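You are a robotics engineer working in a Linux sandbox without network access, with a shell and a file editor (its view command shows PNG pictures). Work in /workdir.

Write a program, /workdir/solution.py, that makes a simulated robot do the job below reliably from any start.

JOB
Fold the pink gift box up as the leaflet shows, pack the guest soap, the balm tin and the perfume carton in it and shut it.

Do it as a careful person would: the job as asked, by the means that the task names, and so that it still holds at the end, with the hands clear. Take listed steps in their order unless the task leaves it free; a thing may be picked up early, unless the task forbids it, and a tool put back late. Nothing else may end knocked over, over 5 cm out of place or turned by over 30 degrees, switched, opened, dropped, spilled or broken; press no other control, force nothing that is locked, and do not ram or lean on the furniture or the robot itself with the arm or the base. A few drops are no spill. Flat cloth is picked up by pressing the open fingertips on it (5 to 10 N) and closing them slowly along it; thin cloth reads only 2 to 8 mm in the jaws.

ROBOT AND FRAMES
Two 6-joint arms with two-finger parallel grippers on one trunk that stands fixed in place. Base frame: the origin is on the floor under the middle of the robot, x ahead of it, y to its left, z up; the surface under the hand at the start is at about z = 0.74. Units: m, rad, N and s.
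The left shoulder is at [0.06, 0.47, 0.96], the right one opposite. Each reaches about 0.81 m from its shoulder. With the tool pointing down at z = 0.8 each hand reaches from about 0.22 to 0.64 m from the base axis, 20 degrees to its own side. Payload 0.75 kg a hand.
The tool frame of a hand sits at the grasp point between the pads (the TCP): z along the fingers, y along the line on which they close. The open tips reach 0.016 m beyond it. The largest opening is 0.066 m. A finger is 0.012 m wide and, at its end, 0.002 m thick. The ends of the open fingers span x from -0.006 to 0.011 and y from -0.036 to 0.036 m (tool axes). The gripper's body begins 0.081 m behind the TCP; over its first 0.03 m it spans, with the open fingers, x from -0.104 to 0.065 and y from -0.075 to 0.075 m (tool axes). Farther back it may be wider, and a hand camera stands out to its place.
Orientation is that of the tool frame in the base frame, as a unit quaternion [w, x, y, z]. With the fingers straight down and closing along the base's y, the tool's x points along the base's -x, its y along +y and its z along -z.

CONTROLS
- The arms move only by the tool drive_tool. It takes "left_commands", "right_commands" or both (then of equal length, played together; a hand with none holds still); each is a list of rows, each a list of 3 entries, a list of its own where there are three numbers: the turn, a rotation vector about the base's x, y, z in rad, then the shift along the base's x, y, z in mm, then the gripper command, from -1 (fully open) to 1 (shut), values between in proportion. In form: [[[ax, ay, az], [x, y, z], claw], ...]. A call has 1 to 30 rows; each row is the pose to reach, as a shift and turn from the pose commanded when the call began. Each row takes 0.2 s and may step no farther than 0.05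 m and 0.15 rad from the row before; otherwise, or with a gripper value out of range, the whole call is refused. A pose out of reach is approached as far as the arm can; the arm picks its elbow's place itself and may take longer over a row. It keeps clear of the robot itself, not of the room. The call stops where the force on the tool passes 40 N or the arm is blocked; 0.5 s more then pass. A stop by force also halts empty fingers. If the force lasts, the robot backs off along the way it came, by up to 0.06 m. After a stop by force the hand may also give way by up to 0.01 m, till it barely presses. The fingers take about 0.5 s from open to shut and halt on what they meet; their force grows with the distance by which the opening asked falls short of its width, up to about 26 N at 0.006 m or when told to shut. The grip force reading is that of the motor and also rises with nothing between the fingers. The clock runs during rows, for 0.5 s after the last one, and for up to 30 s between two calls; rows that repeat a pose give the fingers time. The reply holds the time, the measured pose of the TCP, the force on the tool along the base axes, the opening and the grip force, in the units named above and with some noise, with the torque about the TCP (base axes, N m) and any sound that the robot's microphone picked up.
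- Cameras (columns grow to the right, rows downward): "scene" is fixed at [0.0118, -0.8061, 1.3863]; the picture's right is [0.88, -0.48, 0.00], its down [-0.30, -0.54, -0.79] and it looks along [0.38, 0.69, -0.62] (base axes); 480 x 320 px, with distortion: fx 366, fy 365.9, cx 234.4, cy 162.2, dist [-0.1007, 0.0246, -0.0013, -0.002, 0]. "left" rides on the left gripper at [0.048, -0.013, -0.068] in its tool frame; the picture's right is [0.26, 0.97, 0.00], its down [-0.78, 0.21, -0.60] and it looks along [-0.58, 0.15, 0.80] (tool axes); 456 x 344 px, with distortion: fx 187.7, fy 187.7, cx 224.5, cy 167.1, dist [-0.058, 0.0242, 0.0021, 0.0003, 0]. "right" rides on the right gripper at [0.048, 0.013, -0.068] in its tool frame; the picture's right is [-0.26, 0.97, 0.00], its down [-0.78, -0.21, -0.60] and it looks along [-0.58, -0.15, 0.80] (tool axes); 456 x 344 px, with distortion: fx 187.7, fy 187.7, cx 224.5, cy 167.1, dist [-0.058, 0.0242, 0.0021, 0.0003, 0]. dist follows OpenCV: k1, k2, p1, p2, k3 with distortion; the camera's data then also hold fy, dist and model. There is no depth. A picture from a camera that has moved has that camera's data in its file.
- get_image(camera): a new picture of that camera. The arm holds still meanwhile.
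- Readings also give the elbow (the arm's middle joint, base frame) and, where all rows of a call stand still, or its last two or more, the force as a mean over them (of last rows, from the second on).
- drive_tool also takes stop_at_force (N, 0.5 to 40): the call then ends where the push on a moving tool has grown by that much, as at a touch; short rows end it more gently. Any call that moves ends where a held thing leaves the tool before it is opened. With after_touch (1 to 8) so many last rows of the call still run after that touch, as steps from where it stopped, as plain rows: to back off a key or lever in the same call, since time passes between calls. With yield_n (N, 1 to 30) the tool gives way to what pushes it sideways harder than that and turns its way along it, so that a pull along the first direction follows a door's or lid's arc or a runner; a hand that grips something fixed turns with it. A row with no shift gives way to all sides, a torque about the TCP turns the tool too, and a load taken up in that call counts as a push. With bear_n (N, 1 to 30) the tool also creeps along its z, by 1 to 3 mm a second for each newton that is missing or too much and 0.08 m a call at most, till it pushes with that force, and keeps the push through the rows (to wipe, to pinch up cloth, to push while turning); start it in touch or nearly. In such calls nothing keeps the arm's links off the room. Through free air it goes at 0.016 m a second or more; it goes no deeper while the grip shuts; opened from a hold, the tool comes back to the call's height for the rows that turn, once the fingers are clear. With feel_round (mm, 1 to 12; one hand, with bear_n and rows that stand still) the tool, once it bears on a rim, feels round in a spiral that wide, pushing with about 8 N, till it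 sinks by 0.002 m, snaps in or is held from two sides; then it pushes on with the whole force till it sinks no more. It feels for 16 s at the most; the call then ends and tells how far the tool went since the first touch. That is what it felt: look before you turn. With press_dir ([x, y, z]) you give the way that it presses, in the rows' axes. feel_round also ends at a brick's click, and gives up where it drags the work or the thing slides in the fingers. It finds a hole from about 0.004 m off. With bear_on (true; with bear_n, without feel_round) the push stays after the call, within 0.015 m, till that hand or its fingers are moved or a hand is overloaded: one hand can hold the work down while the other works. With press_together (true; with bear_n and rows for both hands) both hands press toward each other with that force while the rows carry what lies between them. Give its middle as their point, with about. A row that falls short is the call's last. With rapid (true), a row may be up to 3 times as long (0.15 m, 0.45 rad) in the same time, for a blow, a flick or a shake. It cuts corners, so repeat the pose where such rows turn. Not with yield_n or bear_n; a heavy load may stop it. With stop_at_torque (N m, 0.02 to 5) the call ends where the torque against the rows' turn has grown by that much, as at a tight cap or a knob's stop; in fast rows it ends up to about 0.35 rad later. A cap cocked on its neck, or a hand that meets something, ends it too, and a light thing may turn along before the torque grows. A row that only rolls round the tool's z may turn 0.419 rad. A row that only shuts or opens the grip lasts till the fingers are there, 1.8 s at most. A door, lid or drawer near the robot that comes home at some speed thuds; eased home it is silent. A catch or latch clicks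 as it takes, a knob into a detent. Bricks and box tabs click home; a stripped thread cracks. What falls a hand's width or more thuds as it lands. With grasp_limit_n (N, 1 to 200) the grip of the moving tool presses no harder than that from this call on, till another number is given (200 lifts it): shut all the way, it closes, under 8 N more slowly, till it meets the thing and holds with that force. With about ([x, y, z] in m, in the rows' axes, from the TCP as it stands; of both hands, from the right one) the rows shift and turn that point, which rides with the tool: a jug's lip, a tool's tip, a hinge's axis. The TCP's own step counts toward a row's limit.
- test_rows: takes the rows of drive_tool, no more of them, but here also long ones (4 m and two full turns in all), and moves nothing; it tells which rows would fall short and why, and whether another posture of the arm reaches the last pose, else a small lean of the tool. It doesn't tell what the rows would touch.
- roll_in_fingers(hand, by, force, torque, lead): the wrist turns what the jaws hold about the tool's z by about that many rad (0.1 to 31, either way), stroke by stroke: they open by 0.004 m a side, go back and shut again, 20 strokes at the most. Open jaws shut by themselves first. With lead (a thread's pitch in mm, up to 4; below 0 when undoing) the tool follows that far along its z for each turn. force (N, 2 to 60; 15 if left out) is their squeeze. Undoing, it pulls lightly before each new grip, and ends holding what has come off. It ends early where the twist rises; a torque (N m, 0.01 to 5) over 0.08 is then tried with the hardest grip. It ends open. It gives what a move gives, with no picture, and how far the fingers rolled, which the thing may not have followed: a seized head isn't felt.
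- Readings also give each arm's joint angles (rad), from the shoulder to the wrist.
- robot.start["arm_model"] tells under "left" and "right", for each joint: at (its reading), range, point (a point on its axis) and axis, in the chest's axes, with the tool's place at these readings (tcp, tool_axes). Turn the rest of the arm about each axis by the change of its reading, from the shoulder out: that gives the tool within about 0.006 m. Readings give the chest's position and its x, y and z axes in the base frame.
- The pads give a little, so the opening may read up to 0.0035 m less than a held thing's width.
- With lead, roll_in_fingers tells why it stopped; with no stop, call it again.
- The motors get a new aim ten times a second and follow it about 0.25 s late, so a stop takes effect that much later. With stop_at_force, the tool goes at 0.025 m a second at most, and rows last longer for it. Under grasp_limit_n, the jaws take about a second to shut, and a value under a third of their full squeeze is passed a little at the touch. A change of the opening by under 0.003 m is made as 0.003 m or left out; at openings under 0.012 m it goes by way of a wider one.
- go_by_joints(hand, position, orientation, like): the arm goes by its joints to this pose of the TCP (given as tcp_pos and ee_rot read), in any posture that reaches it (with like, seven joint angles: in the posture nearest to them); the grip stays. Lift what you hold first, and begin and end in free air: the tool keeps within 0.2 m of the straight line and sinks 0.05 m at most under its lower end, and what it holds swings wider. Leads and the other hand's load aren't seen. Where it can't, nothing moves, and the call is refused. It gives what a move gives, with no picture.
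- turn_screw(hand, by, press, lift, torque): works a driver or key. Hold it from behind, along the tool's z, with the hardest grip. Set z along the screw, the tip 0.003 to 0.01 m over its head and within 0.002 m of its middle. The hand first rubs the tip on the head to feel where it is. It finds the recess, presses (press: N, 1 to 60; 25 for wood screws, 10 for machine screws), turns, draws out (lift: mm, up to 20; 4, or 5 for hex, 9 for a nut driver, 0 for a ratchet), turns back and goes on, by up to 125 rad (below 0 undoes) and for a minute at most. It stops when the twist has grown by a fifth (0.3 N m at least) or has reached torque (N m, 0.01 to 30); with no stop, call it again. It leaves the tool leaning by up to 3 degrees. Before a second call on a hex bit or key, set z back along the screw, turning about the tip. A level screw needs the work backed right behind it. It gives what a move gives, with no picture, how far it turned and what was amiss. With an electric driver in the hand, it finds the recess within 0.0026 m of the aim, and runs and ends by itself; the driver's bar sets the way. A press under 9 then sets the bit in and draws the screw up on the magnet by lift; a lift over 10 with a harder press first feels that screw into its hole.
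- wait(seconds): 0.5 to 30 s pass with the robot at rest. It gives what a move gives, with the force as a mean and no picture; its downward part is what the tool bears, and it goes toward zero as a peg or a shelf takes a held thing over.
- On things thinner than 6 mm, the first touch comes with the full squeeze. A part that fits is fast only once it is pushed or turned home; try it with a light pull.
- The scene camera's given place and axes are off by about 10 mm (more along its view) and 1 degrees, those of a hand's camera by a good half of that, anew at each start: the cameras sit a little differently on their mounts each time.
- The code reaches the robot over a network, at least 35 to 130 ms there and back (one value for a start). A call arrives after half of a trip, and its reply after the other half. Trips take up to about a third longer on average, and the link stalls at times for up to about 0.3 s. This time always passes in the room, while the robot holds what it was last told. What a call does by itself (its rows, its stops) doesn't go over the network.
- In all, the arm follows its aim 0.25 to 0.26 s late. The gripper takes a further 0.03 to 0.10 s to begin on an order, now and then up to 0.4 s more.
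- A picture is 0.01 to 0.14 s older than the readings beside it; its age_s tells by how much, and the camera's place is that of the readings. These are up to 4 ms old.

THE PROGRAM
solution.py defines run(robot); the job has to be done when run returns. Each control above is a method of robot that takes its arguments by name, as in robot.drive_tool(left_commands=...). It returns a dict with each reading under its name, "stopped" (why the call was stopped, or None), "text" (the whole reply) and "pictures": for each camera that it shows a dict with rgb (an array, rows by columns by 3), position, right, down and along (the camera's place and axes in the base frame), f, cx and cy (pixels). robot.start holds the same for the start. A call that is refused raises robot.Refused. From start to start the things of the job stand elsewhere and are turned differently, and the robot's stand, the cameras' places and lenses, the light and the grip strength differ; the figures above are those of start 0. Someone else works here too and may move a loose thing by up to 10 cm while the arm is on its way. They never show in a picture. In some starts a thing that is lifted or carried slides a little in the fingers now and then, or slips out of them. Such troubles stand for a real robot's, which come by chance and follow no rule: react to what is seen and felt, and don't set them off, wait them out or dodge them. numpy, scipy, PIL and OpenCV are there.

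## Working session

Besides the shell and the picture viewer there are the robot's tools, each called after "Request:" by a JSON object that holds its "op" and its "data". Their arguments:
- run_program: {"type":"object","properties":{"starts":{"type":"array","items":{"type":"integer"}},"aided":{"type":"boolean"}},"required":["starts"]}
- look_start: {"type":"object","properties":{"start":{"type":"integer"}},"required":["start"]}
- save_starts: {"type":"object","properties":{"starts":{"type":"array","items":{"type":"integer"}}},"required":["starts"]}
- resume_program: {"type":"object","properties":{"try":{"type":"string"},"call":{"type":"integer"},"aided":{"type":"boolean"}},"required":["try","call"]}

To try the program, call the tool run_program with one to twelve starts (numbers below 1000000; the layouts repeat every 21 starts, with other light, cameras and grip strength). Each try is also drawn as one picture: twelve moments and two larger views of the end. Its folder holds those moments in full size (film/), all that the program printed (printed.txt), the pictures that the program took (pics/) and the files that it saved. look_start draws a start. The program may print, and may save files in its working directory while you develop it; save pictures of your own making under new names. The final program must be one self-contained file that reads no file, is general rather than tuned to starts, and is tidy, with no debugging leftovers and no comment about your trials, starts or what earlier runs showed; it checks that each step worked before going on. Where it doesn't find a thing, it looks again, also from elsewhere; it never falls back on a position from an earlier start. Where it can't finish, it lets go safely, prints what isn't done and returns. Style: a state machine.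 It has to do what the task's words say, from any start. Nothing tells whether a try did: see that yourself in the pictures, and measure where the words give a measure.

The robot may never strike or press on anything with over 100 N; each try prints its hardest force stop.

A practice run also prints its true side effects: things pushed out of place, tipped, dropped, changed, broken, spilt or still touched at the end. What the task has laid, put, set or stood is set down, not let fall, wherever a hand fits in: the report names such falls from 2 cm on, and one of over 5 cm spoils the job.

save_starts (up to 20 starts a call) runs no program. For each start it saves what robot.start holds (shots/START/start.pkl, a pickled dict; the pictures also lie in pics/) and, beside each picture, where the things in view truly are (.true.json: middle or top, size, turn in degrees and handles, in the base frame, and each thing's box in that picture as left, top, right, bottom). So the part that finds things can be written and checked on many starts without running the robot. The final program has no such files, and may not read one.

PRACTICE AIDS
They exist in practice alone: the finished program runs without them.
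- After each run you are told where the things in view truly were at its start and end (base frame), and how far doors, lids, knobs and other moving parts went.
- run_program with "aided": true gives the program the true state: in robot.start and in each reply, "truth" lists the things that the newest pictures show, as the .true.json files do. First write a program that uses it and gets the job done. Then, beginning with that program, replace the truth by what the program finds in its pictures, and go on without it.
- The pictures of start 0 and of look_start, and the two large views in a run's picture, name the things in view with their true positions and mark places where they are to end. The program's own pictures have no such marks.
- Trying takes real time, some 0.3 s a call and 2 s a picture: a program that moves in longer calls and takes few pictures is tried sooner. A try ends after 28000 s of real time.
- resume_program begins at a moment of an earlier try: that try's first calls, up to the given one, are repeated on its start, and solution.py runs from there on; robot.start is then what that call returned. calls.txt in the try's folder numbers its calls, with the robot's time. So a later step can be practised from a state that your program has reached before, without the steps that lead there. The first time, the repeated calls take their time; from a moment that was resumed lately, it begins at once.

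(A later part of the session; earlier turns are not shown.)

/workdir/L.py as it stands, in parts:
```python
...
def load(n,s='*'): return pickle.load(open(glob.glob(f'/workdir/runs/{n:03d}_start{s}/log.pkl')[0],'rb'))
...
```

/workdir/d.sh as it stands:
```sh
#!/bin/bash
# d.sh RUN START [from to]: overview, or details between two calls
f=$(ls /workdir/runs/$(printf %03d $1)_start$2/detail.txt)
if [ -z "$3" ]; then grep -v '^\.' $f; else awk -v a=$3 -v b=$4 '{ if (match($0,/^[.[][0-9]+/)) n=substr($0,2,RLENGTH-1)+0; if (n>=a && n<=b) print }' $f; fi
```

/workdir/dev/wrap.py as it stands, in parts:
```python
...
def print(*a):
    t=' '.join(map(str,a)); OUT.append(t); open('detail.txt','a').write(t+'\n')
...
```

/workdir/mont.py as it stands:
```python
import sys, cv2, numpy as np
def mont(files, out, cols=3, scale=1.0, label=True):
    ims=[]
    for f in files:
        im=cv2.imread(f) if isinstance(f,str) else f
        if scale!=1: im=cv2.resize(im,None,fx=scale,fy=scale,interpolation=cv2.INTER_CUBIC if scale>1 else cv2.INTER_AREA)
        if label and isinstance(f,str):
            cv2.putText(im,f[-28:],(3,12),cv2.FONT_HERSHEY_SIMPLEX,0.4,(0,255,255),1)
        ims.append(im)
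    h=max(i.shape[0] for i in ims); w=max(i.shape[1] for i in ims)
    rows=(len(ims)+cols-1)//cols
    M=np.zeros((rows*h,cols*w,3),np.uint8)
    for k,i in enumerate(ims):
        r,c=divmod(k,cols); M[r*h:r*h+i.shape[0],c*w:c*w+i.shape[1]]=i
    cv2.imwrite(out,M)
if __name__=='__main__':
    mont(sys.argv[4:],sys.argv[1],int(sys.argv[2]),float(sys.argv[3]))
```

```bash
cd /workdir && ./d.sh 57 27 520 570 | cut -c1-220; echo ......;  ./d.sh 57 27 628 700 | cut -c1-220
```

```text
.520 pick:1501 l[110.1 361.5 7.1] e[-1.1 -0.9 -0.7] w59.8 |
.521 pick:1502 l[110.2 361.3 5.8] e[-0.9 -1.1 -1.9] w41.6 |
.522 put:1513 l[-49.8 1.6 122.6] e[-2.8 1.8 -5.1] w41.6 |
.523 hovermis 0.000
.524 set_down:1527 l[-49.1 1.3 8.3] e[-2.1 1.5 -2.4] w41.6 | @=(391,-39,-1)
.525 set_down:1529 l[-49.3 0.6 7.8] e[-2.3 0.8 -3. ] w48.6 | @=(388,-39,0) s-=89
.526 set_down:1530 l[-46.6 0.6 78.1] e[0.4 0.8 -2.6] w65.8 | @=(387,-39,-1)
.528 pack:1867 l[-48.4 1.7 139.8] e[-1.4 1.9 -4.2] w65.8 |
.529 look:1376 r[-75.5 -62.7 202.3] e[-0.4 0.1 -0.7] w66.1 l[-73.8 123.7 205.5] e[1.3 0.3 2.4] w65.8 |
  LOOK err[-7.  -3.9 -0.6] mis 0.000 top 80/86 inner 98/93 be- 90/101 w+ 95/88 |
[532] 1110.5 pack
.532 rest:1340 r[-103.6 -298.9 307.2] e[0.2 -1.3 5.2] w66.1 l[-118. 382.3 309.4] e[-0.8 0.6 5.4] w65.8 |
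.533 pick:1491 r[-66. -302.7 78.2] e[-0.4 0.2 0.5] w66.1 |
  GIFT perfume carton [ 301.  -339.5   44.5] [-12.   -2.5  -1.5]
.535 pick:1501 r[-67.3 -300.2 8.6] e[1.3 0.7 0.8] w52.2 |
.536 pick:1502 r[-69.7 -301.1 7.4] e[-1.1 -0.2 -0.4] w33.6 |
.537 put:1513 r[47.9 4.4 64.6] e[-1.1 -1.8 -1.1] w33.6 |
.538 hovermis 0.000
.539 set_down:1527 r[48.7 6.2 11.3] e[-0.3 0. 0.6] w33.6 | @=(388,-38,-1)
.540 set_down:1529 r[48.1 5.7 8.7] e[-0.9 -0.5 -2. ] w40.6 | @=(388,-38,0)
.541 set_down:1530 r[48.3 5.7 75.7] e[-0.7 -0.5 -5. ] w65.5 |
.543 pack:1867 r[49.1 4.5 140.1] e[0.1 -1.7 -4. ] w65.5 |
.544 look:1376 r[-72.8 -63.9 205.9] e[1.3 -0.3 2.8] w65.5 l[-76. 122.7 203. ] e[0.1 0. -0.1] w65.8 |
  LOOK err[-6.7 -3.9 -1.2] mis 0.000 top 80/86 inner 98/93 be- 90/101 w+ 95/88 |
[547] 1138.5 pack
.547 rest:1340 r[-107.4 -301.3 306.3] e[-0.4 -3.4 4.4] w65.5 l[-116.5 382.7 309.5] e[-0.5 1.3 5.5] w65.8 |
.548 pick:1491 l[-106.6 293.3 78.5] e[0.5 -2.5 1.5] w65.8 |
  GIFT balm tin [281.  258.8  17.8] [-2.  -1.2  2.8]
.550 pick:1501 l[-103.2 296. 8.3] e[1.5 -0.8 1.3] w61.6 |
.551 pick:1502 l[-102.9 296.2 7.2] e[1.8 -0.6 0.2] w43.4 |
.551 put:1513 l[-102.9 296.2 7.2] e[1.8 -0.6 0.2] w43.4 |
.552 put:1520 l[-102.4 297.9 130.8] e[2.3 1.1 3.7] w43.4 |
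.553 set_down:1527 l[-103. 298.6 7.5] e[1.7 1.8 0.5] w43.4 |
.554 set_down:1529 l[-103.6 298.1 6.9] e[1.1 1.3 -0.1] w59.5 |
.555 set_down:1530 l[-101.5 297.1 81.7] e[3.2 0.3 4.7] w66.1 |
Trouble at 'pack': the left hand can't reach [386. -41. 144.]
[556] 1158.2 recover
.556 let_go:1350 l[-99.9 297.8 165.1] e[2.2 0.4 3.4] w66.1 |
.557 rest:1340 r[-107.4 -301.3 306.3] e[-0.4 -3.4 4.4] w65.5 |
.559 rest:1340 l[-118.2 382.2 307. ] e[-2.1 0.8 2.9] w66.1 |
.561 look:1376 r[-75. -72.7 173.6] e[-0.3 0.4 0.6] w65.5 l[-76.4 114.9 173.3] e[-0.9 1.8 0.1] w66.1 |
  LOOK err[-7.2 -3.1 -1.3] mis 0.000 top 80/86 inner 98/93 be- 90/101 w+ 95/88 |
[564] 1169.8 pack
.564 rest:1340 r[-106. -299.5 307.3] e[-0.3 -0.5 5.3] w65.5 l[-119.3 380.8 309.1] e[-2.8 0.5 5. ] w66.1 |
.565 pick:1491 l[-103.3 294.9 77.3] e[1.6 -0.9 0.3] w66.1 |
  GIFT balm tin [281.9 260.6  27.5] [-2.1 -1.4 12.5]
.567 pick:1501 l[-102.5 297.6 7.2] e[1.6 -0. 0.2] w61.9 |
.568 pick:1502 l[-102.4 298.1 6.3] e[1.7 0.4 -0.7] w43.4 |
.568 put:1513 l[-102.4 298.1 6.3] e[1.7 0.4 -0.7] w43.4 |
.569 put:1520 l[-101.8 297.5 131.2] e[2.3 -0.2 4.2] w43.4 |
.570 set_down:1527 l[-102.7 297.7 6.9] e[1.4 0. -0.1] w43.4 |
......
.629 look:1376 r[-74.5 -71.4 174.2] e[0.2 1.8 1.1] w65.5 l[-77.2 114.6 173.4] e[-1.5 1.6 0.3] w66.1 |
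  LOOK err[-7.8 -3.4 -1.5] mis 0.000 top 80/86 inner 98/93 be- 90/101 w+ 95/88 |
[632] 1293.8 pack
.632 rest:1340 r[-105.6 -299.4 305.4] e[-1. -0.6 3.4] w65.5 l[-117.4 382.6 308.8] e[-0.8 2.2 4.7] w66.1 |
.633 pick:1491 l[-102.6 301. 79.5] e[0.3 -1.3 2.5] w66.1 |
  GIFT balm tin [285.5 264.3   2. ] [ -1.5  -1.7 -12. ]
.635 pick:1501 l[-99.9 300.8 8.3] e[0.7 -0.8 1.3] w61.9 |
.636 pick:1502 l[-100.1 301.9 7.7] e[0.4 0.2 0.7] w43.0 |
.636 put:1513 l[-100.1 301.9 7.7] e[0.4 0.2 0.7] w43.0 |
.637 put:1520 l[-99.5 301.4 130.5] e[1. -0.3 3.4] w43.0 |
.638 set_down:1527 l[-98.7 302. 7.5] e[1.8 0.3 0.5] w43.4 |
.639 set_down:1529 l[-99.1 301.9 7.2] e[1.4 0.2 0.2] w59.2 |
.640 set_down:1530 l[-98.5 301.2 81.2] e[2.1 -0.5 4.2] w66.1 |
Trouble at 'pack': the left hand can't reach [385. -40. 144.]
[641] 1313.3 recover
.641 let_go:1350 l[-98.4 301.7 164.9] e[0.8 0.1 3.6] w66.1 |
.642 rest:1340 r[-105.3 -299.3 306.4] e[-0.8 -0.5 4.5] w65.5 |
.644 rest:1340 l[-117.9 381. 308.3] e[-1.3 0.5 4.2] w66.1 |
.646 look:1376 r[-74. -73. 173.5] e[0.4 0.5 0.5] w65.5 l[-76.5 113.9 174.8] e[-0.6 1.1 1.7] w66.1 |
  LOOK err[-7.5 -3.  -1.3] mis 0.000 top 80/86 inner 98/93 be- 90/101 w+ 95/88 |
[649] 1324.7 pack
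.649 rest:1340 r[-107.1 -299.4 307.5] e[-1.7 -0.4 5.6] w65.5 l[-118.2 381.5 306.9] e[-2. 1.2 2.8] w66.1 |
.650 pick:1491 l[-98.6 303.2 80.2] e[0.3 -0.1 2.5] w66.1 |
  GIFT balm tin [287.1 265.8  11.8] [-1.9 -0.2 -1.2]
.652 pick:1501 l[-97.6 304.9 7.5] e[-0.3 0.1 -0.3] w61.9 |
.653 pick:1502 l[-96.4 306.1 7.4] e[0.9 1.4 -0.4] w42.7 |
.654 put:1513 l[3.4 1.8 125. ] e[-2. 0.9 -2.8] w42.7 |
.655 hovermis 0.000
.656 set_down:1527 l[6.8 1.2 13.2] e[1.4 0.2 2.5] w42.7 |
.657 set_down:1529 l[7.2 1.6 10.2] e[1.7 0.6 -0.6] w49.3 |
.658 set_down:1530 l[1.7 0.9 76.8] e[-3.7 -0.1 -3.9] w65.5 |
.660 pack:1867 l[2.5 0.2 139.9] e[-2.9 -0.7 -4.2] w65.5 |
.661 look:1376 r[-75.4 -63.9 202.3] e[-0.9 -0.7 -0.7] w65.5 l[-77. 123.8 207.4] e[-1.2 0.9 4.3] w65.5 |
  LOOK err[-7.4 -4.7 -1.2] mis 0.000 top 80/86 inner 98/93 be- 90/101 w+ 95/88 |
[664] 1352.4 pack
[664] 1352.4 shut
.664 hover:1359 r[-0.4 -39.6 75.4] e[-0.4 0.5 -1.9] w29.7 |
.665 hovermis 0.002
.666 shut:1882 r[-1.9 -38.9 50.1] e[-1.9 1.2 -0.3] w29.4 | top=91 inner=88
.667 shut:1883 l[2.3 149.6 40.8] e[-0.2 0.9 0.8] w0.0 | top=93 inner=86 back=35
.668 shut:1885 l[5. 37.7 58.7] e[2.5 0.3 1.3] w62.3 | back=91 lid=47 be+=100
.669 shut:1888 l[5.5 37.7 58.9] e[3. 0.9 2.3] w62.3 |
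.670 shut:1889 r[3.8 -95.9 81.6] e[1.3 -0.9 1.6] w0.0 | inner=84
.671 shut:1891 r[-55.2 -106. 125.9] e[1.2 0.1 3.1] w66.1 |
  LOOK err[-5.9 -2.9 -1.7] mis 0.001 top 80/94 inner 98/84 back 93/91 lid 45/48 be+ 90/100 be- 90/101 w+ 95/88 |
.674 shut:1900 l[4.9 31.9 53.4] e[1.1 -0.8 2.3] w61.9 | @=(388,-39,0) lid=60
  LOOK err[-5.1 -2.6 -1.9] mis 0.000 top 80/94 inner 98/84 back 91/91 lid 60/61 be+ 90/100 be- 90/101 w+ 95/88 |
.677 shut:1908 r[3.7 -95.5 81.7] e[1.2 -0.5 1.7] w0.0 |
.678 shut:1909 r[3.3 -51. 82.6] e[0.8 -0.4 -0.3] w0.0 |
.679 shut:1910 r[3.2 -39.7 74.9] e[0.7 0.8 0.5] w0.0 l[5.1 31.7 52.6] e[1.1 -0.8 1.5] w62.6 | @=(389,-39,-1) lid=62 flap=106 be+=92
.680 shut:1912 r[-1.2 -42.8 47.5] e[-3.7 2.8 0.8] w0.0 l[6.1 27.9 44.3] e[2.1 -1.7 5.8] w63.0 | @=(390,-40,-1) lid=75 flap=115
.681 shut:1914 r[2.1 -69.2 58.4] e[-0.4 0.8 0.4] w0.0 l[2.7 31. 29.5] e[-1.3 1.9 -4.5] w65.5 | @=(389,-41,-1) back=88 lid=94 flap=85 be-=95
.682 shut:1916 r[4.4 -111. 81.8] e[1.9 -1. 1.8] w0.0 |
.683 shut:1917 l[3. 30.8 28.1] e[-1. 1.7 -4.4] w65.5 |
.684 shut:1918 l[4.4 30.3 35.3] e[0.4 0.8 -3.2] w65.1 | be-=92
.685 look:1376 r[-73.4 -93.2 195.9] e[0.2 0.8 2.9] w65.8 l[-76.1 91.8 195.6] e[0.5 -0.4 2.5] w65.1 |
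  LOOK err[-7.1 -3.3 -0.7] mis 0.001 top 80/94 inner 98/84 back 87/87 lid 91/95 w+ 95/88 |
[688] 1394.2 shut
The box is folded, packed and shut.
.688 rest:1340 r[-105.1 -297.3 305.6] e[-0.2 -0.8 3.7] w65.8 |
.690 rest:1340 l[-122. 384.1 306.4] e[-1.7 1.3 2.3] w65.1 |
calls 692 pics 198 cpu 19 clock 1402.8
```

```bash
cd /workdir && ./d.sh 57 40 430 560 | grep -v -e 'rest:' -e 'let_go' | cut -c1-200
```

```text
.430 back:1847 l[5.4 240.8 131.3] e[2.9 0.8 1.3] w0.0 | tilt=3 back=33
.431 back:1848 r[1.9 -52.4 71.4] e[-0.6 0.6 -2.6] w34.3 | @=(393,-15,0) tilt=0 inner=94 lid=0
.432 look:1376 r[-71.4 -48. 210.6] e[1.7 -0.4 1.9] w65.6 l[-75.4 145.7 207.9] e[-1.5 1.2 4.4] w65.9 | back=30
  LOOK err[ 5.1 -4.2 -1. ] mis 0.000 top 79/85 inner 98/94 back 31/30 lid -0/0 s- 85/91 be- 90/101 w+ 98/91 |
[435] 898.9 back
[435] 898.9 pack
.436 pick:1491 l[153.2 284.5 76.5] e[-0. -0.3 -1.2] w65.9 |
  GIFT guest soap [553.3 261.2 -79.8] [11.3 -5.8 -0.8]
.438 pick:1501 l[150.3 285.5 4.8] e[-3.4 2. -3. ] w59.9 |
.439 pick:1502 l[150.3 285.5 3.8] e[-3.4 2. -4. ] w41.6 |
   STOP stopped in row 8 (left hand): the held thing left the tool; the commanded pose is now the measured one ['pack:1863', 'put:1513', 'go:1322', 'move:1990']
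.441 put:1513 l[141.9 265. 127.9] e[-0.7 -2.7 -0.8] w10.5 |
Trouble at 'pack': stopped in row 8 (left hand): the held thing left the tool; the commanded pose is now the measured one
[442] 914.5 recover
.446 look:1376 r[-72.6 -79.4 179.1] e[-0.4 -1.2 0.4] w65.6 l[-75.7 111.6 176.5] e[-1.1 -2.2 3. ] w65.9 |
  LOOK err[ 5.7 -4.5 -0.8] mis 0.000 top 79/85 inner 98/94 s- 85/91 be- 90/101 w+ 98/91 |
[449] 924.3 pack
.450 pick:1491 l[152.6 283.2 76.7] e[-1. -0.3 -1.1] w65.9 |
  GIFT guest soap [555.3 260.5 -79. ] [11.3 -5.5 -1. ]
.452 pick:1501 l[153.7 284.7 6. ] e[-2. 1.8 -1.7] w61.8 |
.453 pick:1502 l[154.7 285. 3.7] e[-1. 2. -4.] w41.6 |
.454 put:1513 l[-49.4 -0.5 127. ] e[-2.4 -0.3 -1.6] w41.6 |
.455 hovermis 0.025
.456 set_down:1527 l[-48.5 0.1 9. ] e[-1.5 0.3 -1.7] w41.6 | @=(388,-15,0)
.457 set_down:1529 l[-48.4 0. 8.5] e[-1.4 0.2 -2.2] w48.6 | @=(383,-15,0)
.458 set_down:1530 l[-45.9 -0.4 77.9] e[1.1 -0.2 -2.8] w65.6 |
.460 pack:1867 l[-46.5 0.3 142.2] e[0.5 0.5 -1.9] w65.6 |
.461 look:1376 r[-70.5 -66.4 207.5] e[1.9 1.7 -1.3] w65.6 l[-74.1 124.5 206.1] e[0.4 0.5 2.6] w65.6 |
  LOOK err[ 6.  -4.1 -0.8] mis 0.000 top 79/85 inner 98/94 s- 85/90 be- 90/101 w+ 98/91 |
[464] 954.2 pack
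.465 pick:1491 r[237.4 -297.8 76.4] e[-0.4 -1. -1.3] w65.6 |
  GIFT perfume carton [ 620.4 -321.7   90.2] [ 8.4 -3.7  0.2]
.467 pick:1501 r[238. -301.8 7.4] e[-0.7 -2.4 -0.3] w51.6 |
.468 pick:1502 r[236.9 -299.5 5.7] e[-1.8 -0.2 -2. ] w33.8 |
.469 put:1513 r[44.9 8.2 63.9] e[-4.1 2. -2. ] w33.8 |
.470 hovermis 0.004
.471 set_down:1527 r[44.1 7.3 8.1] e[-4.9 1.1 -2.6] w33.8 |
.472 set_down:1529 r[44.7 7.8 7.7] e[-4.3 1.6 -3. ] w40.5 | @=(384,-15,0)
.473 set_down:1530 r[47.3 8.1 78.5] e[-1.7 1.9 -2.2] w65.6 |
.475 pack:1867 r[46.4 5.3 141.1] e[-2.6 -0.9 -2.9] w65.6 |
.476 look:1376 r[-72.1 -68.2 210. ] e[0.5 -0.1 1.3] w65.6 l[-72.9 122.1 205.1] e[1.5 -2. 1.7] w65.6 |
  LOOK err[ 4.1 -4.1 -0.9] mis 0.000 top 79/85 inner 98/94 s- 85/90 be- 90/101 w+ 98/91 |
[479] 981.6 pack
.480 pick:1491 l[-89.9 338. 77.9] e[0.7 -1.2 0.9] w65.6 |
  GIFT balm tin [298.4 322.4  21.5] [ 10.4  -2.6 -67.5]
.482 pick:1501 l[-92.4 337.5 9.8] e[0.9 -1. 2.8] w61.6 |
.483 pick:1502 l[-93. 337.7 9.3] e[0.3 -0.9 2.3] w42.9 |
.484 put:1513 l[4.8 2. 127.8] e[-0.1 0.6 -0.1] w42.9 |
.485 hovermis 0.080
.486 put:1520 l[-93.7 336.1 131.8] e[-0.5 -2.4 3.9] w42.9 |
.487 set_down:1527 l[-92.9 337.7 9. ] e[0.4 -0.8 2. ] w42.9 |
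.488 set_down:1529 l[-92.9 337.7 8.4] e[0.4 -0.8 1.4] w59.1 |
.489 set_down:1530 l[-90. 338. 83.2] e[3.3 -0.6 6.2] w65.9 |
Trouble at 'pack': the box isn't where it was
[490] 1008.1 recover
.495 look:1376 r[-74.2 -77.8 178.8] e[-2. 0.4 0.1] w65.6 l[-72.5 113.9 174.3] e[2.2 0.1 0.8] w65.9 |
  LOOK err[ 5.  -4.7 -0.8] mis 0.000 top 79/85 inner 98/94 s- 85/90 be- 90/101 w+ 98/91 |
[498] 1019.1 pack
.499 pick:1491 l[-92. 337.9 78.2] e[1.3 -1.4 1.2] w65.9 |
  GIFT balm tin [299.3 321.6 -14.5] [11.3 -2.4 76.5]
.501 pick:1501 l[-91.6 337. 7.1] e[0.9 -1.6 0.1] w62.1 |
.502 pick:1502 l[-92.4 338.2 5.9] e[0.1 -0.3 -1.1] w42.9 |
.502 put:1513 l[-92.4 338.2 5.9] e[0.1 -0.3 -1.1] w42.9 |
.503 put:1520 l[-90.4 336.9 131.6] e[2.1 -1.6 3.7] w42.9 |
.504 set_down:1527 l[-92.1 337.1 8.3] e[0.3 -1.4 1.3] w42.9 |
.505 set_down:1529 l[-93.2 338. 7.6] e[-0.7 -0.6 0.6] w58.9 |
.506 set_down:1530 l[-90.2 336.1 82.2] e[2.3 -2.5 5.2] w65.9 |
Trouble at 'pack': the left hand can't reach [394. -18. 144.]
[507] 1039.2 recover
.512 look:1376 r[-73.1 -79.6 178.6] e[-0.6 -1.5 -0.2] w65.6 l[-75.9 112.3 175.6] e[-1.5 -1.8 2.2] w65.9 |
  LOOK err[ 5.1 -5.  -0.8] mis 0.000 top 79/85 inner 98/94 s- 85/90 be- 90/101 w+ 98/91 |
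[515] 1050.4 pack
.516 pick:1491 l[-92.7 339.5 76.8] e[-0.4 0.4 -0.2] w65.9 |
  GIFT balm tin [299.4 321.7  -5.5] [10.4 -1.3 85.5]
.518 pick:1501 l[-92.2 338.3 9.6] e[-0.1 -1. 2.6] w61.8 |
.519 pick:1502 l[-92.9 338.8 8.4] e[-0.7 -0.5 1.4] w43.2 |
.519 put:1513 l[-92.9 338.8 8.4] e[-0.7 -0.5 1.4] w43.2 |
.520 put:1520 l[-91. 337.1 134.6] e[1.1 -2.2 6.6] w43.2 |
.521 set_down:1527 l[-91.3 337.9 9.4] e[0.9 -1.4 2.4] w43.2 |
.522 set_down:1529 l[-91.8 338.2 8.6] e[0.3 -1. 1.6] w59.1 |
.523 set_down:1530 l[-89.4 336.5 83.5] e[2.8 -2.8 6.5] w65.9 |
Trouble at 'pack': the left hand can't reach [394. -19. 144.]
[524] 1069.1 recover
.529 look:1376 r[-72.3 -78.7 181.3] e[0.3 -0.7 2.5] w65.6 l[-75.8 114. 174.1] e[-1.4 -0.1 0.6] w65.9 |
  LOOK err[ 5.6 -4.3 -0.7] mis 0.000 top 79/85 inner 98/94 s- 85/90 be- 90/101 w+ 98/91 |
[532] 1080.0 pack
.533 pick:1491 l[-91.7 340.1 77.2] e[0.6 1.7 0.2] w65.9 |
  GIFT balm tin [300.8 321.   21.5] [  9.8  -2.  -67.5]
.535 pick:1501 l[-91. 338.1 7.3] e[-0.1 0.3 0.3] w62.1 |
.536 pick:1502 l[-90.8 337. 6.4] e[0.1 -0.7 -0.6] w43.2 |
.536 put:1513 l[-90.8 337. 6.4] e[0.1 -0.7 -0.6] w43.2 |
.537 put:1520 l[-88.9 337.4 133. ] e[2. -0.4 5.1] w43.2 |
.538 set_down:1527 l[-90.4 336.3 7.6] e[0.5 -1.4 0.6] w43.2 |
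.539 set_down:1529 l[-90.2 336.4 7.4] e[0.7 -1.3 0.4] w59.1 |
.540 set_down:1530 l[-90.7 335.5 81. ] e[0.2 -2.2 4. ] w65.9 |
Trouble at 'pack': the left hand can't reach [395. -18. 144.]
[541] 1099.1 recover
.546 look:1376 r[-72.9 -77.5 180.9] e[-0.2 0.5 2.1] w65.6 l[-74.5 115.6 172.2] e[-0.2 1.4 -1.3] w65.9 |
  LOOK err[ 4.8 -4.3 -0.8] mis 0.000 top 79/85 inner 98/94 s- 85/90 be- 90/101 w+ 98/91 |
[549] 1110.1 pack
.550 pick:1491 l[-88.6 339. 81.2] e[0.7 -0.5 3.4] w65.9 |
  GIFT balm tin [301.9 319.7  32.8] [ 11.9  -3.3 -56.2]
.552 pick:1501 l[-87. 337.1 8.5] e[1.2 -1.1 0.8] w62.1 |
.553 pick:1502 l[-86.2 338.1 7.6] e[2. -0.1 -0.1] w42.7 |
.554 put:1513 l[4.6 4.3 127.8] e[-0.9 3.4 -0.9] w42.7 |
.555 hovermis 0.004
.556 set_down:1527 l[7.7 2. 13.2] e[2.3 1. 2.5] w42.7 |
.557 set_down:1529 l[6.6 2.1 9.3] e[1.1 1.1 -1.4] w49.7 |
.558 set_down:1530 l[3.6 0.8 76.2] e[-1.8 -0.2 -4.6] w65.6 |
.560 pack:1867 l[2.1 -0.9 140.5] e[-3.3 -1.9 -3.6] w65.6 |
```

```bash
cd /workdir && cat L.py lib.py ed.py; cat > fl.py <<'EOF'
import pickle,sys,re,glob,numpy as np
np.set_printoptions(precision=1,suppress=True,linewidth=200)
run=sys.argv[1]; pat=sys.argv[2]
for d in sorted(glob.glob(f'runs/{int(run):03d}_start*')):
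    if len(sys.argv)>3 and d.split('start')[1] not in sys.argv[3:]: continue
    L=pickle.load(open(d+'/log.pkl','rb'))
    print('==',d)
    for l in open(d+'/detail.txt'):
        m=re.match(r'\.(\d+) (\S+) ([lr])',l)
        if m and re.search(pat,m[2]):
            r=L[int(m[1])]['r']; a='left' if m[3]=='l' else 'right'
            if a+'_wrist_force' in r: print(l.split('|')[0].strip(),'F',np.array(r[a+'_wrist_force']),round(np.linalg.norm(r[a+'_wrist_force'])),'STOP' if r['stopped'] else '')
EOF
python3 fl.py 57 'lever:16(36|37|41)' 1 30 | cut -c1-150
```

```text
import glob,json,pickle,time,sys,os
for _f in sorted(glob.glob('/workdir/src/*.py')): exec(compile(open(_f).read(),_f,'exec'))
from mont import mont
np.set_printoptions(precision=1,suppress=True,linewidth=200)
def load(n,s='*'): return pickle.load(open(glob.glob(f'/workdir/runs/{n:03d}_start{s}/log.pkl')[0],'rb'))
def shot(i):
    S=pickle.load(open(f'/workdir/shots/{i}/start.pkl','rb')); T={}
    for f in glob.glob(f'/workdir/shots/{i}/pics/*.true.json'):
        for t in json.load(open(f))['things']: T[t['name']]=t
    return S,T
def tplace(t): return V(t['centre'][0]*1000,t['centre'][1]*1000,t['yaw'])
def views_of(L,arms=None):
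    arms=arms or [Arm(h,L[0]['r']) for h in('right','left')]; vs=[]
    for l in L[1:]:
        for a in arms: a.read(l['r'])
        for c,d in l['r']['pictures'].items(): v=View(d,{a.name:a for a in arms}.get(c)); v.d=d; v.truth=l['truth']; vs.append(v)
    return arms,vs
def bgr(v):
    d=v.d; K=V((d['f'],0,d['cx']),(0,d['fy'],d['cy']),(0,0,1)); return cv2.undistort(d['rgb'],K,d['dist'])[...,::-1].copy()
def classes(v):
    im=bgr(v)//2
    for m,c in((v.table,(160,80,0)),(v.pink,(120,60,255)),(v.paper,(255,255,255)),(v.gifts[SOAP],(0,255,0)),(v.gifts[TIN],(0,220,255)),(v.gifts[CARTON],(255,0,200))): im[m]=c
    return im
def draw(v,polys,im=None,z=1,err=np.zeros(6),col=(0,255,0)):
    im=cv2.resize(bgr(v),None,fx=z,fy=z,interpolation=cv2.INTER_CUBIC) if im is None else im
    cv2.polylines(im,[np.int32(16*((v.pixels(p,err)+.5)*z-.5)) for p in polys],True,col,1,cv2.LINE_AA,4); return im
def tname(n): return 'pink gift box '+({'front':'front wall','top':'wall top','inner':'inner wall','back':'back wall','flap':'lid flap'}.get(n,n) if isinstance(n,str) else ('right ' if n[1]>0 else 'left ')+n[0].replace('wing','lid wing'))
def short(n): return n if isinstance(n,str) else ''.join(w[0] for w in n[0].split())+'+-'[n[1]<0]
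def tbox(T): return Box(np.r_[tplace(T['pink gift box']),[T.get(tname(p.name),{}).get('now',0) for p in PANELS[1:]]])
def look_at(L,i):
    """views and data of the look that ended at or before call i"""
    i=min(i,len(L)-1)
    while 'look' not in L[i]: i-=1
    k=L[i]['look']; vs=[]; j=i
    for eye,axes in k['cams'][::-1]:
        while L[j]['tool']!='get_image': j-=1
        d=list(L[j]['r']['pictures'].values())[0]; v=View(d); v.d=d; v.eye,v.axes=eye,axes; vs.insert(0,v); j-=1
    return vs,k,L[i]['truth']
for f in ('base','vis'): exec(open(f'/workdir/dev/{f}.py').read())
from mont import mont
import glob, json
def load(n): return pickle.load(open(glob.glob(f'/workdir/runs/{n:03d}_*/log.pkl')[0],'rb'))
def rect(cam,c,B,z=0.7426,res=3,ext=(-140,140,-160,250)):
    xs=np.arange(ext[0],ext[1],1/res); ys=np.arange(ext[3],ext[2],-1/res)
    X,Y=np.meshgrid(xs,ys); P=np.stack([X/1000,Y/1000,0*X],-1)@B.T+V(c[0],c[1],z)
    uv=cam.proj(P).astype(np.float32)
    return cv2.remap(cam.rgb[...,::-1].copy(),uv[...,0],uv[...,1],cv2.INTER_CUBIC)
def sub(f,*pairs):
    f='/workdir/src/'+f if '/' not in f else f
    s=open(f).read()
    for a,b in zip(pairs[::2],pairs[1::2]):
        assert s.count(a)==1,(s.count(a),a)
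        s=s.replace(a,b)
    open(f,'w').write(s)
def between(f,a,b,new):
    f='/workdir/src/'+f if '/' not in f else f
    s=open(f).read(); assert s.count(a)==1,(s.count(a),a)
    i=s.index(a); j=s.index(b,i+len(a)); open(f,'w').write(s[:i]+new+s[j:])
== runs/057_start1
.104 lever:1636 r[105.4 1.3 2.3] e[-2.2 -1.2 1.1] w54.0 F [0.2 0.4 8.6] 9 
.105 lever:1637 r[103.2 1.6 1.6] e[-0.9 -0.9 0.1] w46.4 F [-5.5 -8.1 11.1] 15 
.106 lever:1641 r[101.7 2.2 10.2] e[-0.9 -0.3 -1.3] w44.8 F [-4.4 -8.3 24.2] 26 
.108 lever:1636 r[104.4 1.8 1.3] e[0.8 -0.7 0. ] w62.4 F [-1.1 -0.9 10.5] 11 
.109 lever:1637 r[100.2 3.1 1.6] e[0.1 0.6 0.1] w53.2 F [-2.9 -4.5  7.4] 9 
.110 lever:1641 r[95.3 3.1 13.9] e[-2. 0.6 -1.7] w48.4 F [-3.4 -6.6 22.3] 24 
.127 lever:1636 l[-105.7 1.4 2.8] e[1.9 -1.1 1.6] w54.4 F [-1.7  2.1 13.1] 13 
.128 lever:1637 l[-105.5 3.1 2.1] e[-1.4 0.6 0.7] w46.0 F [-7.1  9.3 12.7] 17 
.129 lever:1641 l[-103.6 3.1 11.1] e[-0.9 0.6 -0.3] w44.4 F [-5.   9.  25.1] 27 
.131 lever:1636 l[-104.2 1.5 2.1] e[-0.6 -1. 0.9] w62.4 F [-1.9  2.8 14. ] 14 
.132 lever:1637 l[-100.4 2.4 1.7] e[-0.3 -0.1 0.3] w52.8 F [-2.9  6.1 11. ] 13 
.133 lever:1641 l[-95.1 3.2 14.4] e[2.2 0.7 -1.1] w48.8 F [-3.9  6.5 23.5] 25 
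.220 lever:1636 r[0.7 -124.4 0.5] e[-1.8 -0.8 -0.7] w52.0 F [-6.9 -7.  13.2] 16 
.221 lever:1637 r[2.5 -119.5 1. ] e[0. 0.6 -0.4] w44.4 F [-5.1 -5.1 10.5] 13 
.222 lever:1641 r[2.8 -118.2 10.4] e[0.3 0.2 -1.3] w43.2 F [-7.2 -9.4 24.6] 27 
.224 lever:1636 r[2.6 -120.1 0.7] e[0.1 0. -0.5] w58.8 F [-1.  -1.4  8.5] 9 
.225 lever:1637 r[3.8 -117.2 1.3] e[1.3 -0.6 -0.2] w49.2 F [-1.8 -1.6  6. ] 6 
.226 lever:1641 r[4.3 -113.2 13.9] e[1.8 0.3 -1.7] w46.8 F [ 4.7  3.1 22.9] 24 
.315 lever:1636 r[100.2 156.8 2.4] e[1. -2.5 -0.3] w45.6 F [-1.7 -1.5  8.7] 9 
.316 lever:1637 r[96.1 159.3 2.7] e[0.4 -0.1 -0.3] w37.2 F [-1.8 -0.9  8.8] 9 
.317 lever:1641 r[93.9 158.6 8.7] e[-0. -0.8 -2.7] w34.8 F [-5.9 -7.9 24.3] 26 
.319 lever:1636 r[98.7 157.3 2.2] e[3.5 -2. -0.5] w53.6 F [-2.4 -2.4 11.2] 12 
.320 lever:1637 r[91.9 159. 2.3] e[0.2 -0.4 -0.7] w44.0 F [-3.1 -3.7  9.1] 10 
.321 lever:1641 r[87. 159.5 12.5] e[-1.5 0.1 -2.6] w37.6 F [-5.  -7.4 21.2] 23 
.338 lever:1636 l[-96.7 157.4 4.9] e[2.5 -1.9 2.2] w47.2 F [-2.9  1.1 18.2] 18 
.339 lever:1637 l[-98.8 157.8 4.4] e[-3.1 -1.6 1.4] w42.8 F [-15.5  15.4  22.6] 31 
.340 lever:1641 l[-99.5 157.5 5. ] e[0. -0. 0.] w39.2 F [-3.8  3.5  7.6] 9 STOP
.351 lever:1636 l[-99. 158.3 5.3] e[0.2 -1. 2.6] w46.0 F [ 0.2  0.7 10.7] 11 
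.352 lever:1637 l[-98.7 160. 5.1] e[-3. 0.6 2.1] w36.8 F [-5.2  4.7 16.9] 18 
.353 lever:1641 l[-96.1 159.3 11.4] e[-0.9 -0. -0. ] w34.8 F [-10.4  12.5  29.7] 34 
.355 lever:1636 l[-98.4 160.5 4.9] e[-3.2 1.1 2.1] w54.0 F [-4.4  5.2 13.6] 15 
.356 lever:1637 l[-98.8 161.7 4.9] e[-7.1 2.3 1.9] w45.6 F [-9.4 10.4 15.7] 21 
.357 lever:1641 l[-94.1 162. 14.6] e[-0.6 2.7 -0.5] w38.0 F [-4.4  9.3 24.1] 26 
.386 lever:1636 l[2.6 215.5 3.9] e[0.1 -1.8 2.7] w44.8 F [-1.2  0.4 11.5] 12 
.387 lever:1637 l[3.3 217.5 2.8] e[0.8 3.7 1.4] w34.8 F [-5.9  6.4 11.1] 14 
.388 lever:1641 l[3.4 216.1 9.7] e[0.9 1.5 -0.2] w33.2 F [-6.4  8.2 26.5] 28 
.390 lever:1636 l[3.2 214.1 3.5] e[0.7 0.8 2.3] w53.2 F [-4.2  3.  14.3] 15 
.391 lever:1637 l[4.7 213.5 2.7] e[2.2 3.7 1.3] w42.8 F [-7.4  9.2 12.8] 17 
.392 lever:1641 l[4.8 209.4 12.8] e[2.3 -0.1 -0.8] w36.8 F [-4.3  5.8 22.4] 24 
== runs/057_start30
.111 lever:1636 r[107.9 1.6 2. ] e[0.3 -0.9 0.8] w54.8 F [ 2.6  1.9 12.5] 13 
.112 lever:1637 r[107.1 3. 1.3] e[3. 0.5 -0.1] w45.9 F [-6.9 -6.7  9.2] 13 
.113 lever:1641 r[103.9 3.2 10.4] e[-0.2 0.7 -1.1] w42.2 F [-2.5 -5.4 21. ] 22 
.115 lever:1636 r[105.2 1.7 1.3] e[1.6 -0.8 0. ] w62.5 F [-3.2 -3.1 12.3] 13 
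.116 lever:1637 r[102.8 3. 2.2] e[2.7 0.5 0.7] w54.0 F [-8.2 -8.7  8.9] 15 
.117 lever:1641 r[97.4 3.1 12.9] e[-1. 0.6 -2.7] w45.1 F [-4.5 -7.4 21.8] 23 
.134 lever:1636 l[-107.4 2.8 2.4] e[0.1 0.3 1.2] w53.6 F [-1.6  1.7 10.9] 11 
.135 lever:1637 l[-106. 3.6 1.4] e[-1.9 1.1 -0. ] w46.2 F [-5.4  6.9 11.9] 15 
.136 lever:1641 l[-103.5 4.1 11.8] e[-0.6 1.6 0.4] w43.7 F [-8.4  9.3 25.6] 29 
.138 lever:1636 l[-104.7 3.1 2.9] e[-1. 0.6 1.6] w62.2 F [-4.2  4.9 13. ] 15 
.139 lever:1637 l[-100.1 2.9 2.2] e[0. 0.4 0.7] w52.9 F [-3.9  4.6 10.5] 12 
.140 lever:1641 l[-96.1 3.6 13.8] e[1.1 1.1 -1.8] w47.4 F [-4.3  6.7 23.2] 25 
.219 lever:1636 r[1.9 -125.4 1.6] e[-0.6 -1.8 0.4] w52.5 F [-2.7 -3.7 12.8] 14 
.220 lever:1637 r[3.4 -122.9 1.2] e[0.9 -2.8 -0.3] w44.0 F [-5.1 -6.4 10.5] 13 
.221 lever:1641 r[4.3 -121.5 11.1] e[1.8 -1.9 -0.7] w42.2 F [-5.8 -8.7 24.9] 27 
.223 lever:1636 r[1.9 -120.9 1.7] e[-0.6 -0.8 0.4] w59.2 F [-2.2 -1.8 12.6] 13 
.224 lever:1637 r[1.9 -118.9 1.2] e[-0.6 -2.3 -0.2] w49.6 F [-2.8 -4.3  8.9] 10 
.225 lever:1641 r[3.3 -114.6 14.1] e[0.8 -0.3 -1.5] w47.4 F [ -7.2 -10.9  24. ] 27 
.314 lever:1636 r[98.8 157.9 5.9] e[-0.5 -0.9 1.6] w45.5 F [-1.4 -2.4  7.9] 8 
.315 lever:1637 r[99.2 159.5 4.8] e[3.4 0.7 0.2] w37.0 F [-6.8 -6.1 13.5] 16 
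.316 lever:1641 r[95.9 160.1 12.3] e[0.8 1.3 -0.6] w34.4 F [ -7.5 -10.2  25.6] 29 
.318 lever:1636 r[95.1 160.3 5.5] e[-0.2 1.5 1.1] w53.6 F [ 4.8  4.8 12. ] 14 
.319 lever:1637 r[94.9 161.6 5.3] e[3.1 2.8 0.7] w43.7 F [-6.2 -7.4 10.7] 14 
.320 lever:1641 r[89.6 161.3 13.6] e[0.4 2.5 -2.9] w38.9 F [-4.1 -8.4 24.2] 26 
.337 lever:1636 l[-95.7 158.7 6.2] e[3.6 -0.1 1.8] w45.9 F [-3.6  2.3 14.9] 16 
.338 lever:1637 l[-96.4 162. 5.5] e[-0.5 3.2 0.9] w37.7 F [-6.4  6.  17.9] 20 
.339 lever:1641 l[-94.5 162. 12.7] e[-1.2 3.2 -0.2] w35.2 F [-9.4 12.7 28.8] 33 
.341 lever:1636 l[-94.7 158.8 5.9] e[0.6 0. 1.5] w53.6 F [-3.   1.  18.5] 19 
.342 lever:1637 l[-96.1 159.6 5.5] e[-4.3 0.8 0.9] w51.1 F [-13.2  14.9  21.7] 29 
.343 lever:1641 l[-96.5 159.3 4.9] e[-0. 0. 0.] w46.6 F [ 0.1 -0.8  1.7] 2 STOP
.363 lever:1636 l[-96.6 157.7 6.6] e[2.7 -1.1 2.3] w45.1 F [-0.1  0.   8.8] 9 
.364 lever:1637 l[-98.5 157.9 5.4] e[-2.7 -0.9 0.8] w36.3 F [-10.3   9.2  12.4] 19 
.365 lever:1641 l[-95.6 157.7 11.9] e[-1.3 -1.1 -1.1] w34.0 F [-8.5 10.3 28. ] 31 
.367 lever:1636 l[-96. 159.1 5.8] e[-0.7 0.4 1.4] w53.6 F [ 2.4 -4.5 12.9] 14 
.368 lever:1637 l[-96.1 160. 5.6] e[-4.3 1.2 1. ] w45.1 F [-8.   7.5 14.1] 18 
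.369 lever:1641 l[-91.2 159.1 14.4] e[-0.9 0.3 -2.1] w36.6 F [-4.6  8.5 24.2] 26 
.398 lever:1636 l[2.4 215.6 2.4] e[-0.1 -1.7 1.3] w44.8 F [ 1.2 -2.8 12.8] 13 
.399 lever:1637 l[3.4 217.1 2.1] e[0.9 3.3 0.7] w36.6 F [-5.4  4.8 10.1] 12 
.400 lever:1641 l[3.1 216.2 9.7] e[0.6 1.9 -0.2] w34.4 F [-5.9  8.  25.5] 27 
.402 lever:1636 l[2.3 216.2 2.4] e[-0.2 2.9 1.2] w54.0 F [-6.4  5.  13.7] 16 
.403 lever:1637 l[4.4 211.6 2.1] e[1.9 1.8 0.7] w43.3 F [-3.6  3.2  9.5] 11 
.404 lever:1641 l[4.1 208. 12.1] e[1.6 0.3 -1.5] w38.1 F [-2.5  5.8 23.3] 24 
```

```bash
cd /workdir && for s in 1 8 14 26 27 30 37 40; do echo "== $s"; grep -E 'roll:17(6[5-9]|7[0-5])|draw:|leave:' runs/057_start$s/detail.txt | head -9 | cut -c1-150 | sed 's/^\.[0-9]* //' | tail -8; done
```

```text
== 1
roll:1768 r[-2.5 -38.4 56.7] e[-5. 4.2 -1.7] w66.0 | front=83 top=63 fe-=100
roll:1769 r[-4.9 -42.7 45.6] e[-7.4 5. -1.3] w38.8 | front=87 top=59 fe-=104
roll:1770 r[-5.2 -41.6 36.1] e[-7.7 4.1 -6.2] w35.2 | front=84 top=85 inner=3 s-=82 fe-=115
leave:1729 l[74.2 9.8 77.5] e[-0.4 0.2 -3. ] w60.0 | @=(392,30,1) front=82 s+=87
roll:1773 r[-6.8 -41.1 42.9] e[-9.3 6.2 -3.2] w38.4 | front=85 top=65 inner=1 s+=82 s-=77 fe+=92 fe-=100
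draw:1726 l[-67.6 11.3 9.1] e[-3.5 1.7 0.7] w44.8 | s-=92 fe-=90
roll:1775 r[-4.8 -36. 32.1] e[-7.3 6.3 -3.2] w35.2 | @=(393,30,1) front=90 top=73 inner=34 s+=87 fe+=97
leave:1729 l[-74.3 9.3 79.4] e[0.3 -0.3 -1.1] w60.0 | @=(398,26,1) front=87 top=95 inner=23 s+=90 s-=90 fe+=89
== 8
roll:1768 r[-3. -39.3 56.5] e[-5.5 3.2 -1.9] w65.9 | front=83 top=63 fe-=102
roll:1769 r[-4.2 -42.9 45.9] e[-6.7 4.7 -1.1] w39.3 | @=(395,4,1) front=88 top=59 fe-=106
roll:1770 r[-4.8 -41.6 37.7] e[-7.3 4.1 -4.6] w35.7 | front=86 top=79 inner=5 s-=80 fe-=118
leave:1729 l[74.7 10. 77.7] e[0.1 0.4 -2.8] w59.6 | @=(394,6,1) front=84 top=81 s+=87 fe-=116
roll:1773 r[-5.7 -41.7 43.2] e[-8.2 5.5 -2.8] w38.6 | top=66 inner=3 s+=82 s-=76 fe+=91 fe-=101
draw:1726 l[-67.3 12.3 9. ] e[-3.1 2.7 0.6] w43.7 | s-=92 fe-=90
roll:1775 r[-4.3 -37.5 31.4] e[-6.8 4.9 -3.9] w34.4 | front=90 top=73 inner=40 s+=87 fe+=96
leave:1729 l[-74.7 9.5 80.3] e[-0.1 0. -0.2] w60.5 | @=(401,1,0) front=87 top=94 inner=26 s+=89 s-=90 fe+=89
== 14
roll:1768 r[0.6 -37.8 57.8] e[-1.9 4.7 -0.6] w66.0 | front=86 top=56 fe-=106
roll:1769 r[0.2 -41.8 47.6] e[-2.3 5.8 0.7] w39.1 | @=(391,-49,8) front=91 fe-=111
roll:1770 r[-3.2 -40.3 38.4] e[-5.7 5.4 -4. ] w35.3 | front=89 top=67 inner=14 s-=78 fe-=120
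leave:1729 l[74.3 9.3 75.1] e[-0.2 -0.2 -5.4] w59.8 | @=(389,-47,8) top=70 s+=87 fe-=118
roll:1773 r[-4. -39.8 44.3] e[-6.5 7.4 -1.8] w38.4 | top=59 inner=12 s+=83 s-=75 fe+=92 fe-=105
draw:1726 l[-67.9 10. 10.5] e[-3.8 0.5 2.1] w42.8 | s-=92 fe+=94 fe-=90
roll:1775 r[-5.2 -37.7 31. ] e[-7.7 4.7 -4.4] w35.3 | front=90 top=72 inner=35 s+=87 fe+=97
leave:1729 l[-73.9 10.5 78.3] e[0.7 1. -2.2] w60.5 | @=(392,-48,8) front=86 top=92 inner=25 s+=89 s-=89 fe+=89
== 26
roll:1768 r[-1.7 -38. 58.1] e[-4.2 4.5 -0.3] w66.0 | front=87 top=64 fe+=90 fe-=108
roll:1769 r[-4.4 -42.8 46.5] e[-6.9 4.8 -0.4] w39.8 | @=(386,-4,1) front=89 top=61
roll:1770 r[-5.6 -42.8 37.5] e[-8.1 3. -4.8] w35.4 | front=85 top=82 inner=3 s-=81 fe-=116
leave:1729 l[73.4 11.2 75.1] e[-1.2 1.7 -5.4] w60.5 | @=(384,-1,1) front=82 top=85 s+=87 fe-=114
roll:1773 r[-6.3 -42.1 45.1] e[-8.8 5.1 -1. ] w38.4 | front=84 top=68 inner=1 s+=82 s-=76 fe+=90 fe-=100
   STOP stopped in row 9 (left hand): the force on the tool passed its limit at 40 N (the readings are from after the  ['draw:1726', 'work:1326', 'go:
draw:1726 l[-68. 11. 9.9] e[0. -0. 0.] w43.9 | @=(388,3,3) front=75 top=70 s+=79 s-=86 fe+=86 fe-=88
draw:1726 l[67.3 12.8 10.2] e[3.2 3.3 1.8] w41.9 | @=(399,13,4) s+=92 fe+=89
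== 27
roll:1768 r[-0.5 -39.6 57.6] e[-3. 2.9 -0.8] w66.1 | @=(395,-37,2) front=85 top=62 fe-=104
roll:1769 r[-0.8 -42.1 48. ] e[-3.3 5.5 1. ] w39.2 | @=(394,-36,1) front=90 top=60 fe+=90 fe-=111
roll:1770 r[-4.2 -41. 37.7] e[-6.7 4.8 -4.6] w35.3 | front=87 top=77 inner=6 s-=80 fe-=118
leave:1729 l[73.8 9.8 77.4] e[-0.8 0.3 -3.1] w59.8 | @=(393,-33,1) front=85 top=79 s+=87 fe-=116
roll:1773 r[-4.9 -40.3 44.1] e[-7.4 6.9 -1.9] w38.8 | top=65 inner=4 s+=82 s-=76 fe+=93 fe-=103
draw:1726 l[-67.2 12.3 9.1] e[-3.1 2.8 0.7] w44.4 | @=(393,-33,1) s-=92 fe-=90
roll:1775 r[-4.9 -36.8 32.7] e[-7.4 5.6 -2.7] w34.7 | front=89 top=74 inner=30 s+=87 fe+=97
leave:1729 l[-73.8 11. 79.8] e[0.8 1.5 -0.7] w59.8 | @=(398,-36,1) front=86 top=95 inner=20 s+=89 s-=89 fe+=89
== 30
roll:1768 r[-1.7 -39.7 56.5] e[-4.2 2.9 -1.9] w65.9 | @=(398,14,2) front=86 top=60 fe-=105
roll:1769 r[-4.5 -43.6 43.9] e[-7. 4. -3.] w39.2 | @=(398,15,1) front=90 top=57 fe-=108
roll:1770 r[-4.6 -41.1 38.2] e[-7.1 4.7 -4.2] w35.9 | top=69 inner=10 s-=79 fe-=117
leave:1729 l[74.8 10.8 75. ] e[0.2 1.3 -5.5] w59.6 | @=(398,16,1) top=72 inner=8
roll:1773 r[-6.6 -41.1 42.5] e[-9.1 6.1 -3.6] w38.9 | front=90 top=61 inner=4 s+=84 s-=77 fe+=95 fe-=106
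draw:1726 l[-67.7 10.2 9. ] e[-3.5 0.7 0.6] w41.8 | @=(397,18,2) s-=92 fe-=90
roll:1775 r[-5.6 -38.3 30.8] e[-8.1 4.1 -4.6] w34.8 | top=73 inner=37 s+=87
leave:1729 l[-75. 8.6 80.9] e[-0.4 -0.9 0.4] w60.3 | @=(401,15,1) front=87 top=94 inner=27 s+=89 s-=89 fe+=89
== 37
roll:1768 r[-3.6 -37.8 55.7] e[-6.1 4.7 -2.7] w65.9 | @=(406,13,1) front=87 top=61 fe-=108
roll:1769 r[-4.6 -42.6 45.8] e[-7.1 5. -1.2] w38.9 | @=(406,13,0) front=89 top=58 fe+=91
roll:1770 r[-4.7 -41. 37.5] e[-7.2 4.8 -4.8] w35.3 | top=75 inner=8 s-=81 fe-=118
leave:1729 l[73. 11.1 76.8] e[-1.6 1.6 -3.7] w59.4 | @=(404,17,1) front=86 top=77 s+=87 fe+=89 fe-=116
roll:1773 r[-7.1 -39.5 44.3] e[-9.6 7.7 -1.7] w38.2 | top=64 inner=6 s+=83 s-=77 fe+=92 fe-=102
   STOP stopped in row 9 (left hand): the force on the tool passed its limit at 40 N (the readings are from after the  ['draw:1726', 'work:1326', 'go:
draw:1726 l[-70.5 9.6 11.1] e[-0. -0. 0.] w51.8 | @=(409,25,3) front=70 top=70 s+=76 fe+=84 fe-=84
draw:1726 l[68. 12.2 10.6] e[3.9 2.7 2.2] w41.4 | @=(406,1,0) s+=92 fe+=89
== 40
roll:1768 r[-4.8 -38.5 55. ] e[-7.3 4. -3.4] w65.9 | front=85 top=61 fe-=105
roll:1769 r[-5.3 -41.5 45.5] e[-7.8 6.1 -1.4] w39.4 | @=(401,23,2) front=90 top=58 fe-=110
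roll:1770 r[-6.4 -40.3 37.4] e[-8.9 5.5 -5. ] w35.9 | front=87 top=78 inner=7 s-=81 fe-=118
leave:1729 l[74.7 11.4 76.4] e[0.2 1.8 -4.1] w60.2 | s+=87
roll:1773 r[-4.9 -41.9 44.8] e[-7.4 5.4 -1.2] w38.6 | top=64 inner=5 s+=82 s-=77 fe+=96 fe-=105
draw:1726 l[-69.9 9.9 9.7] e[-5.7 0.3 1.3] w42.7 | s-=92 fe-=90
roll:1775 r[-3.3 -37.7 30. ] e[-5.8 4.6 -5.3] w34.8 | front=89 top=74 inner=42 s+=87
leave:1729 l[-73.4 9.6 80.9] e[1.2 0.1 0.4] w59.7 | @=(409,19,0) front=87 top=96 inner=28 s+=90 s-=90 fe+=89
```

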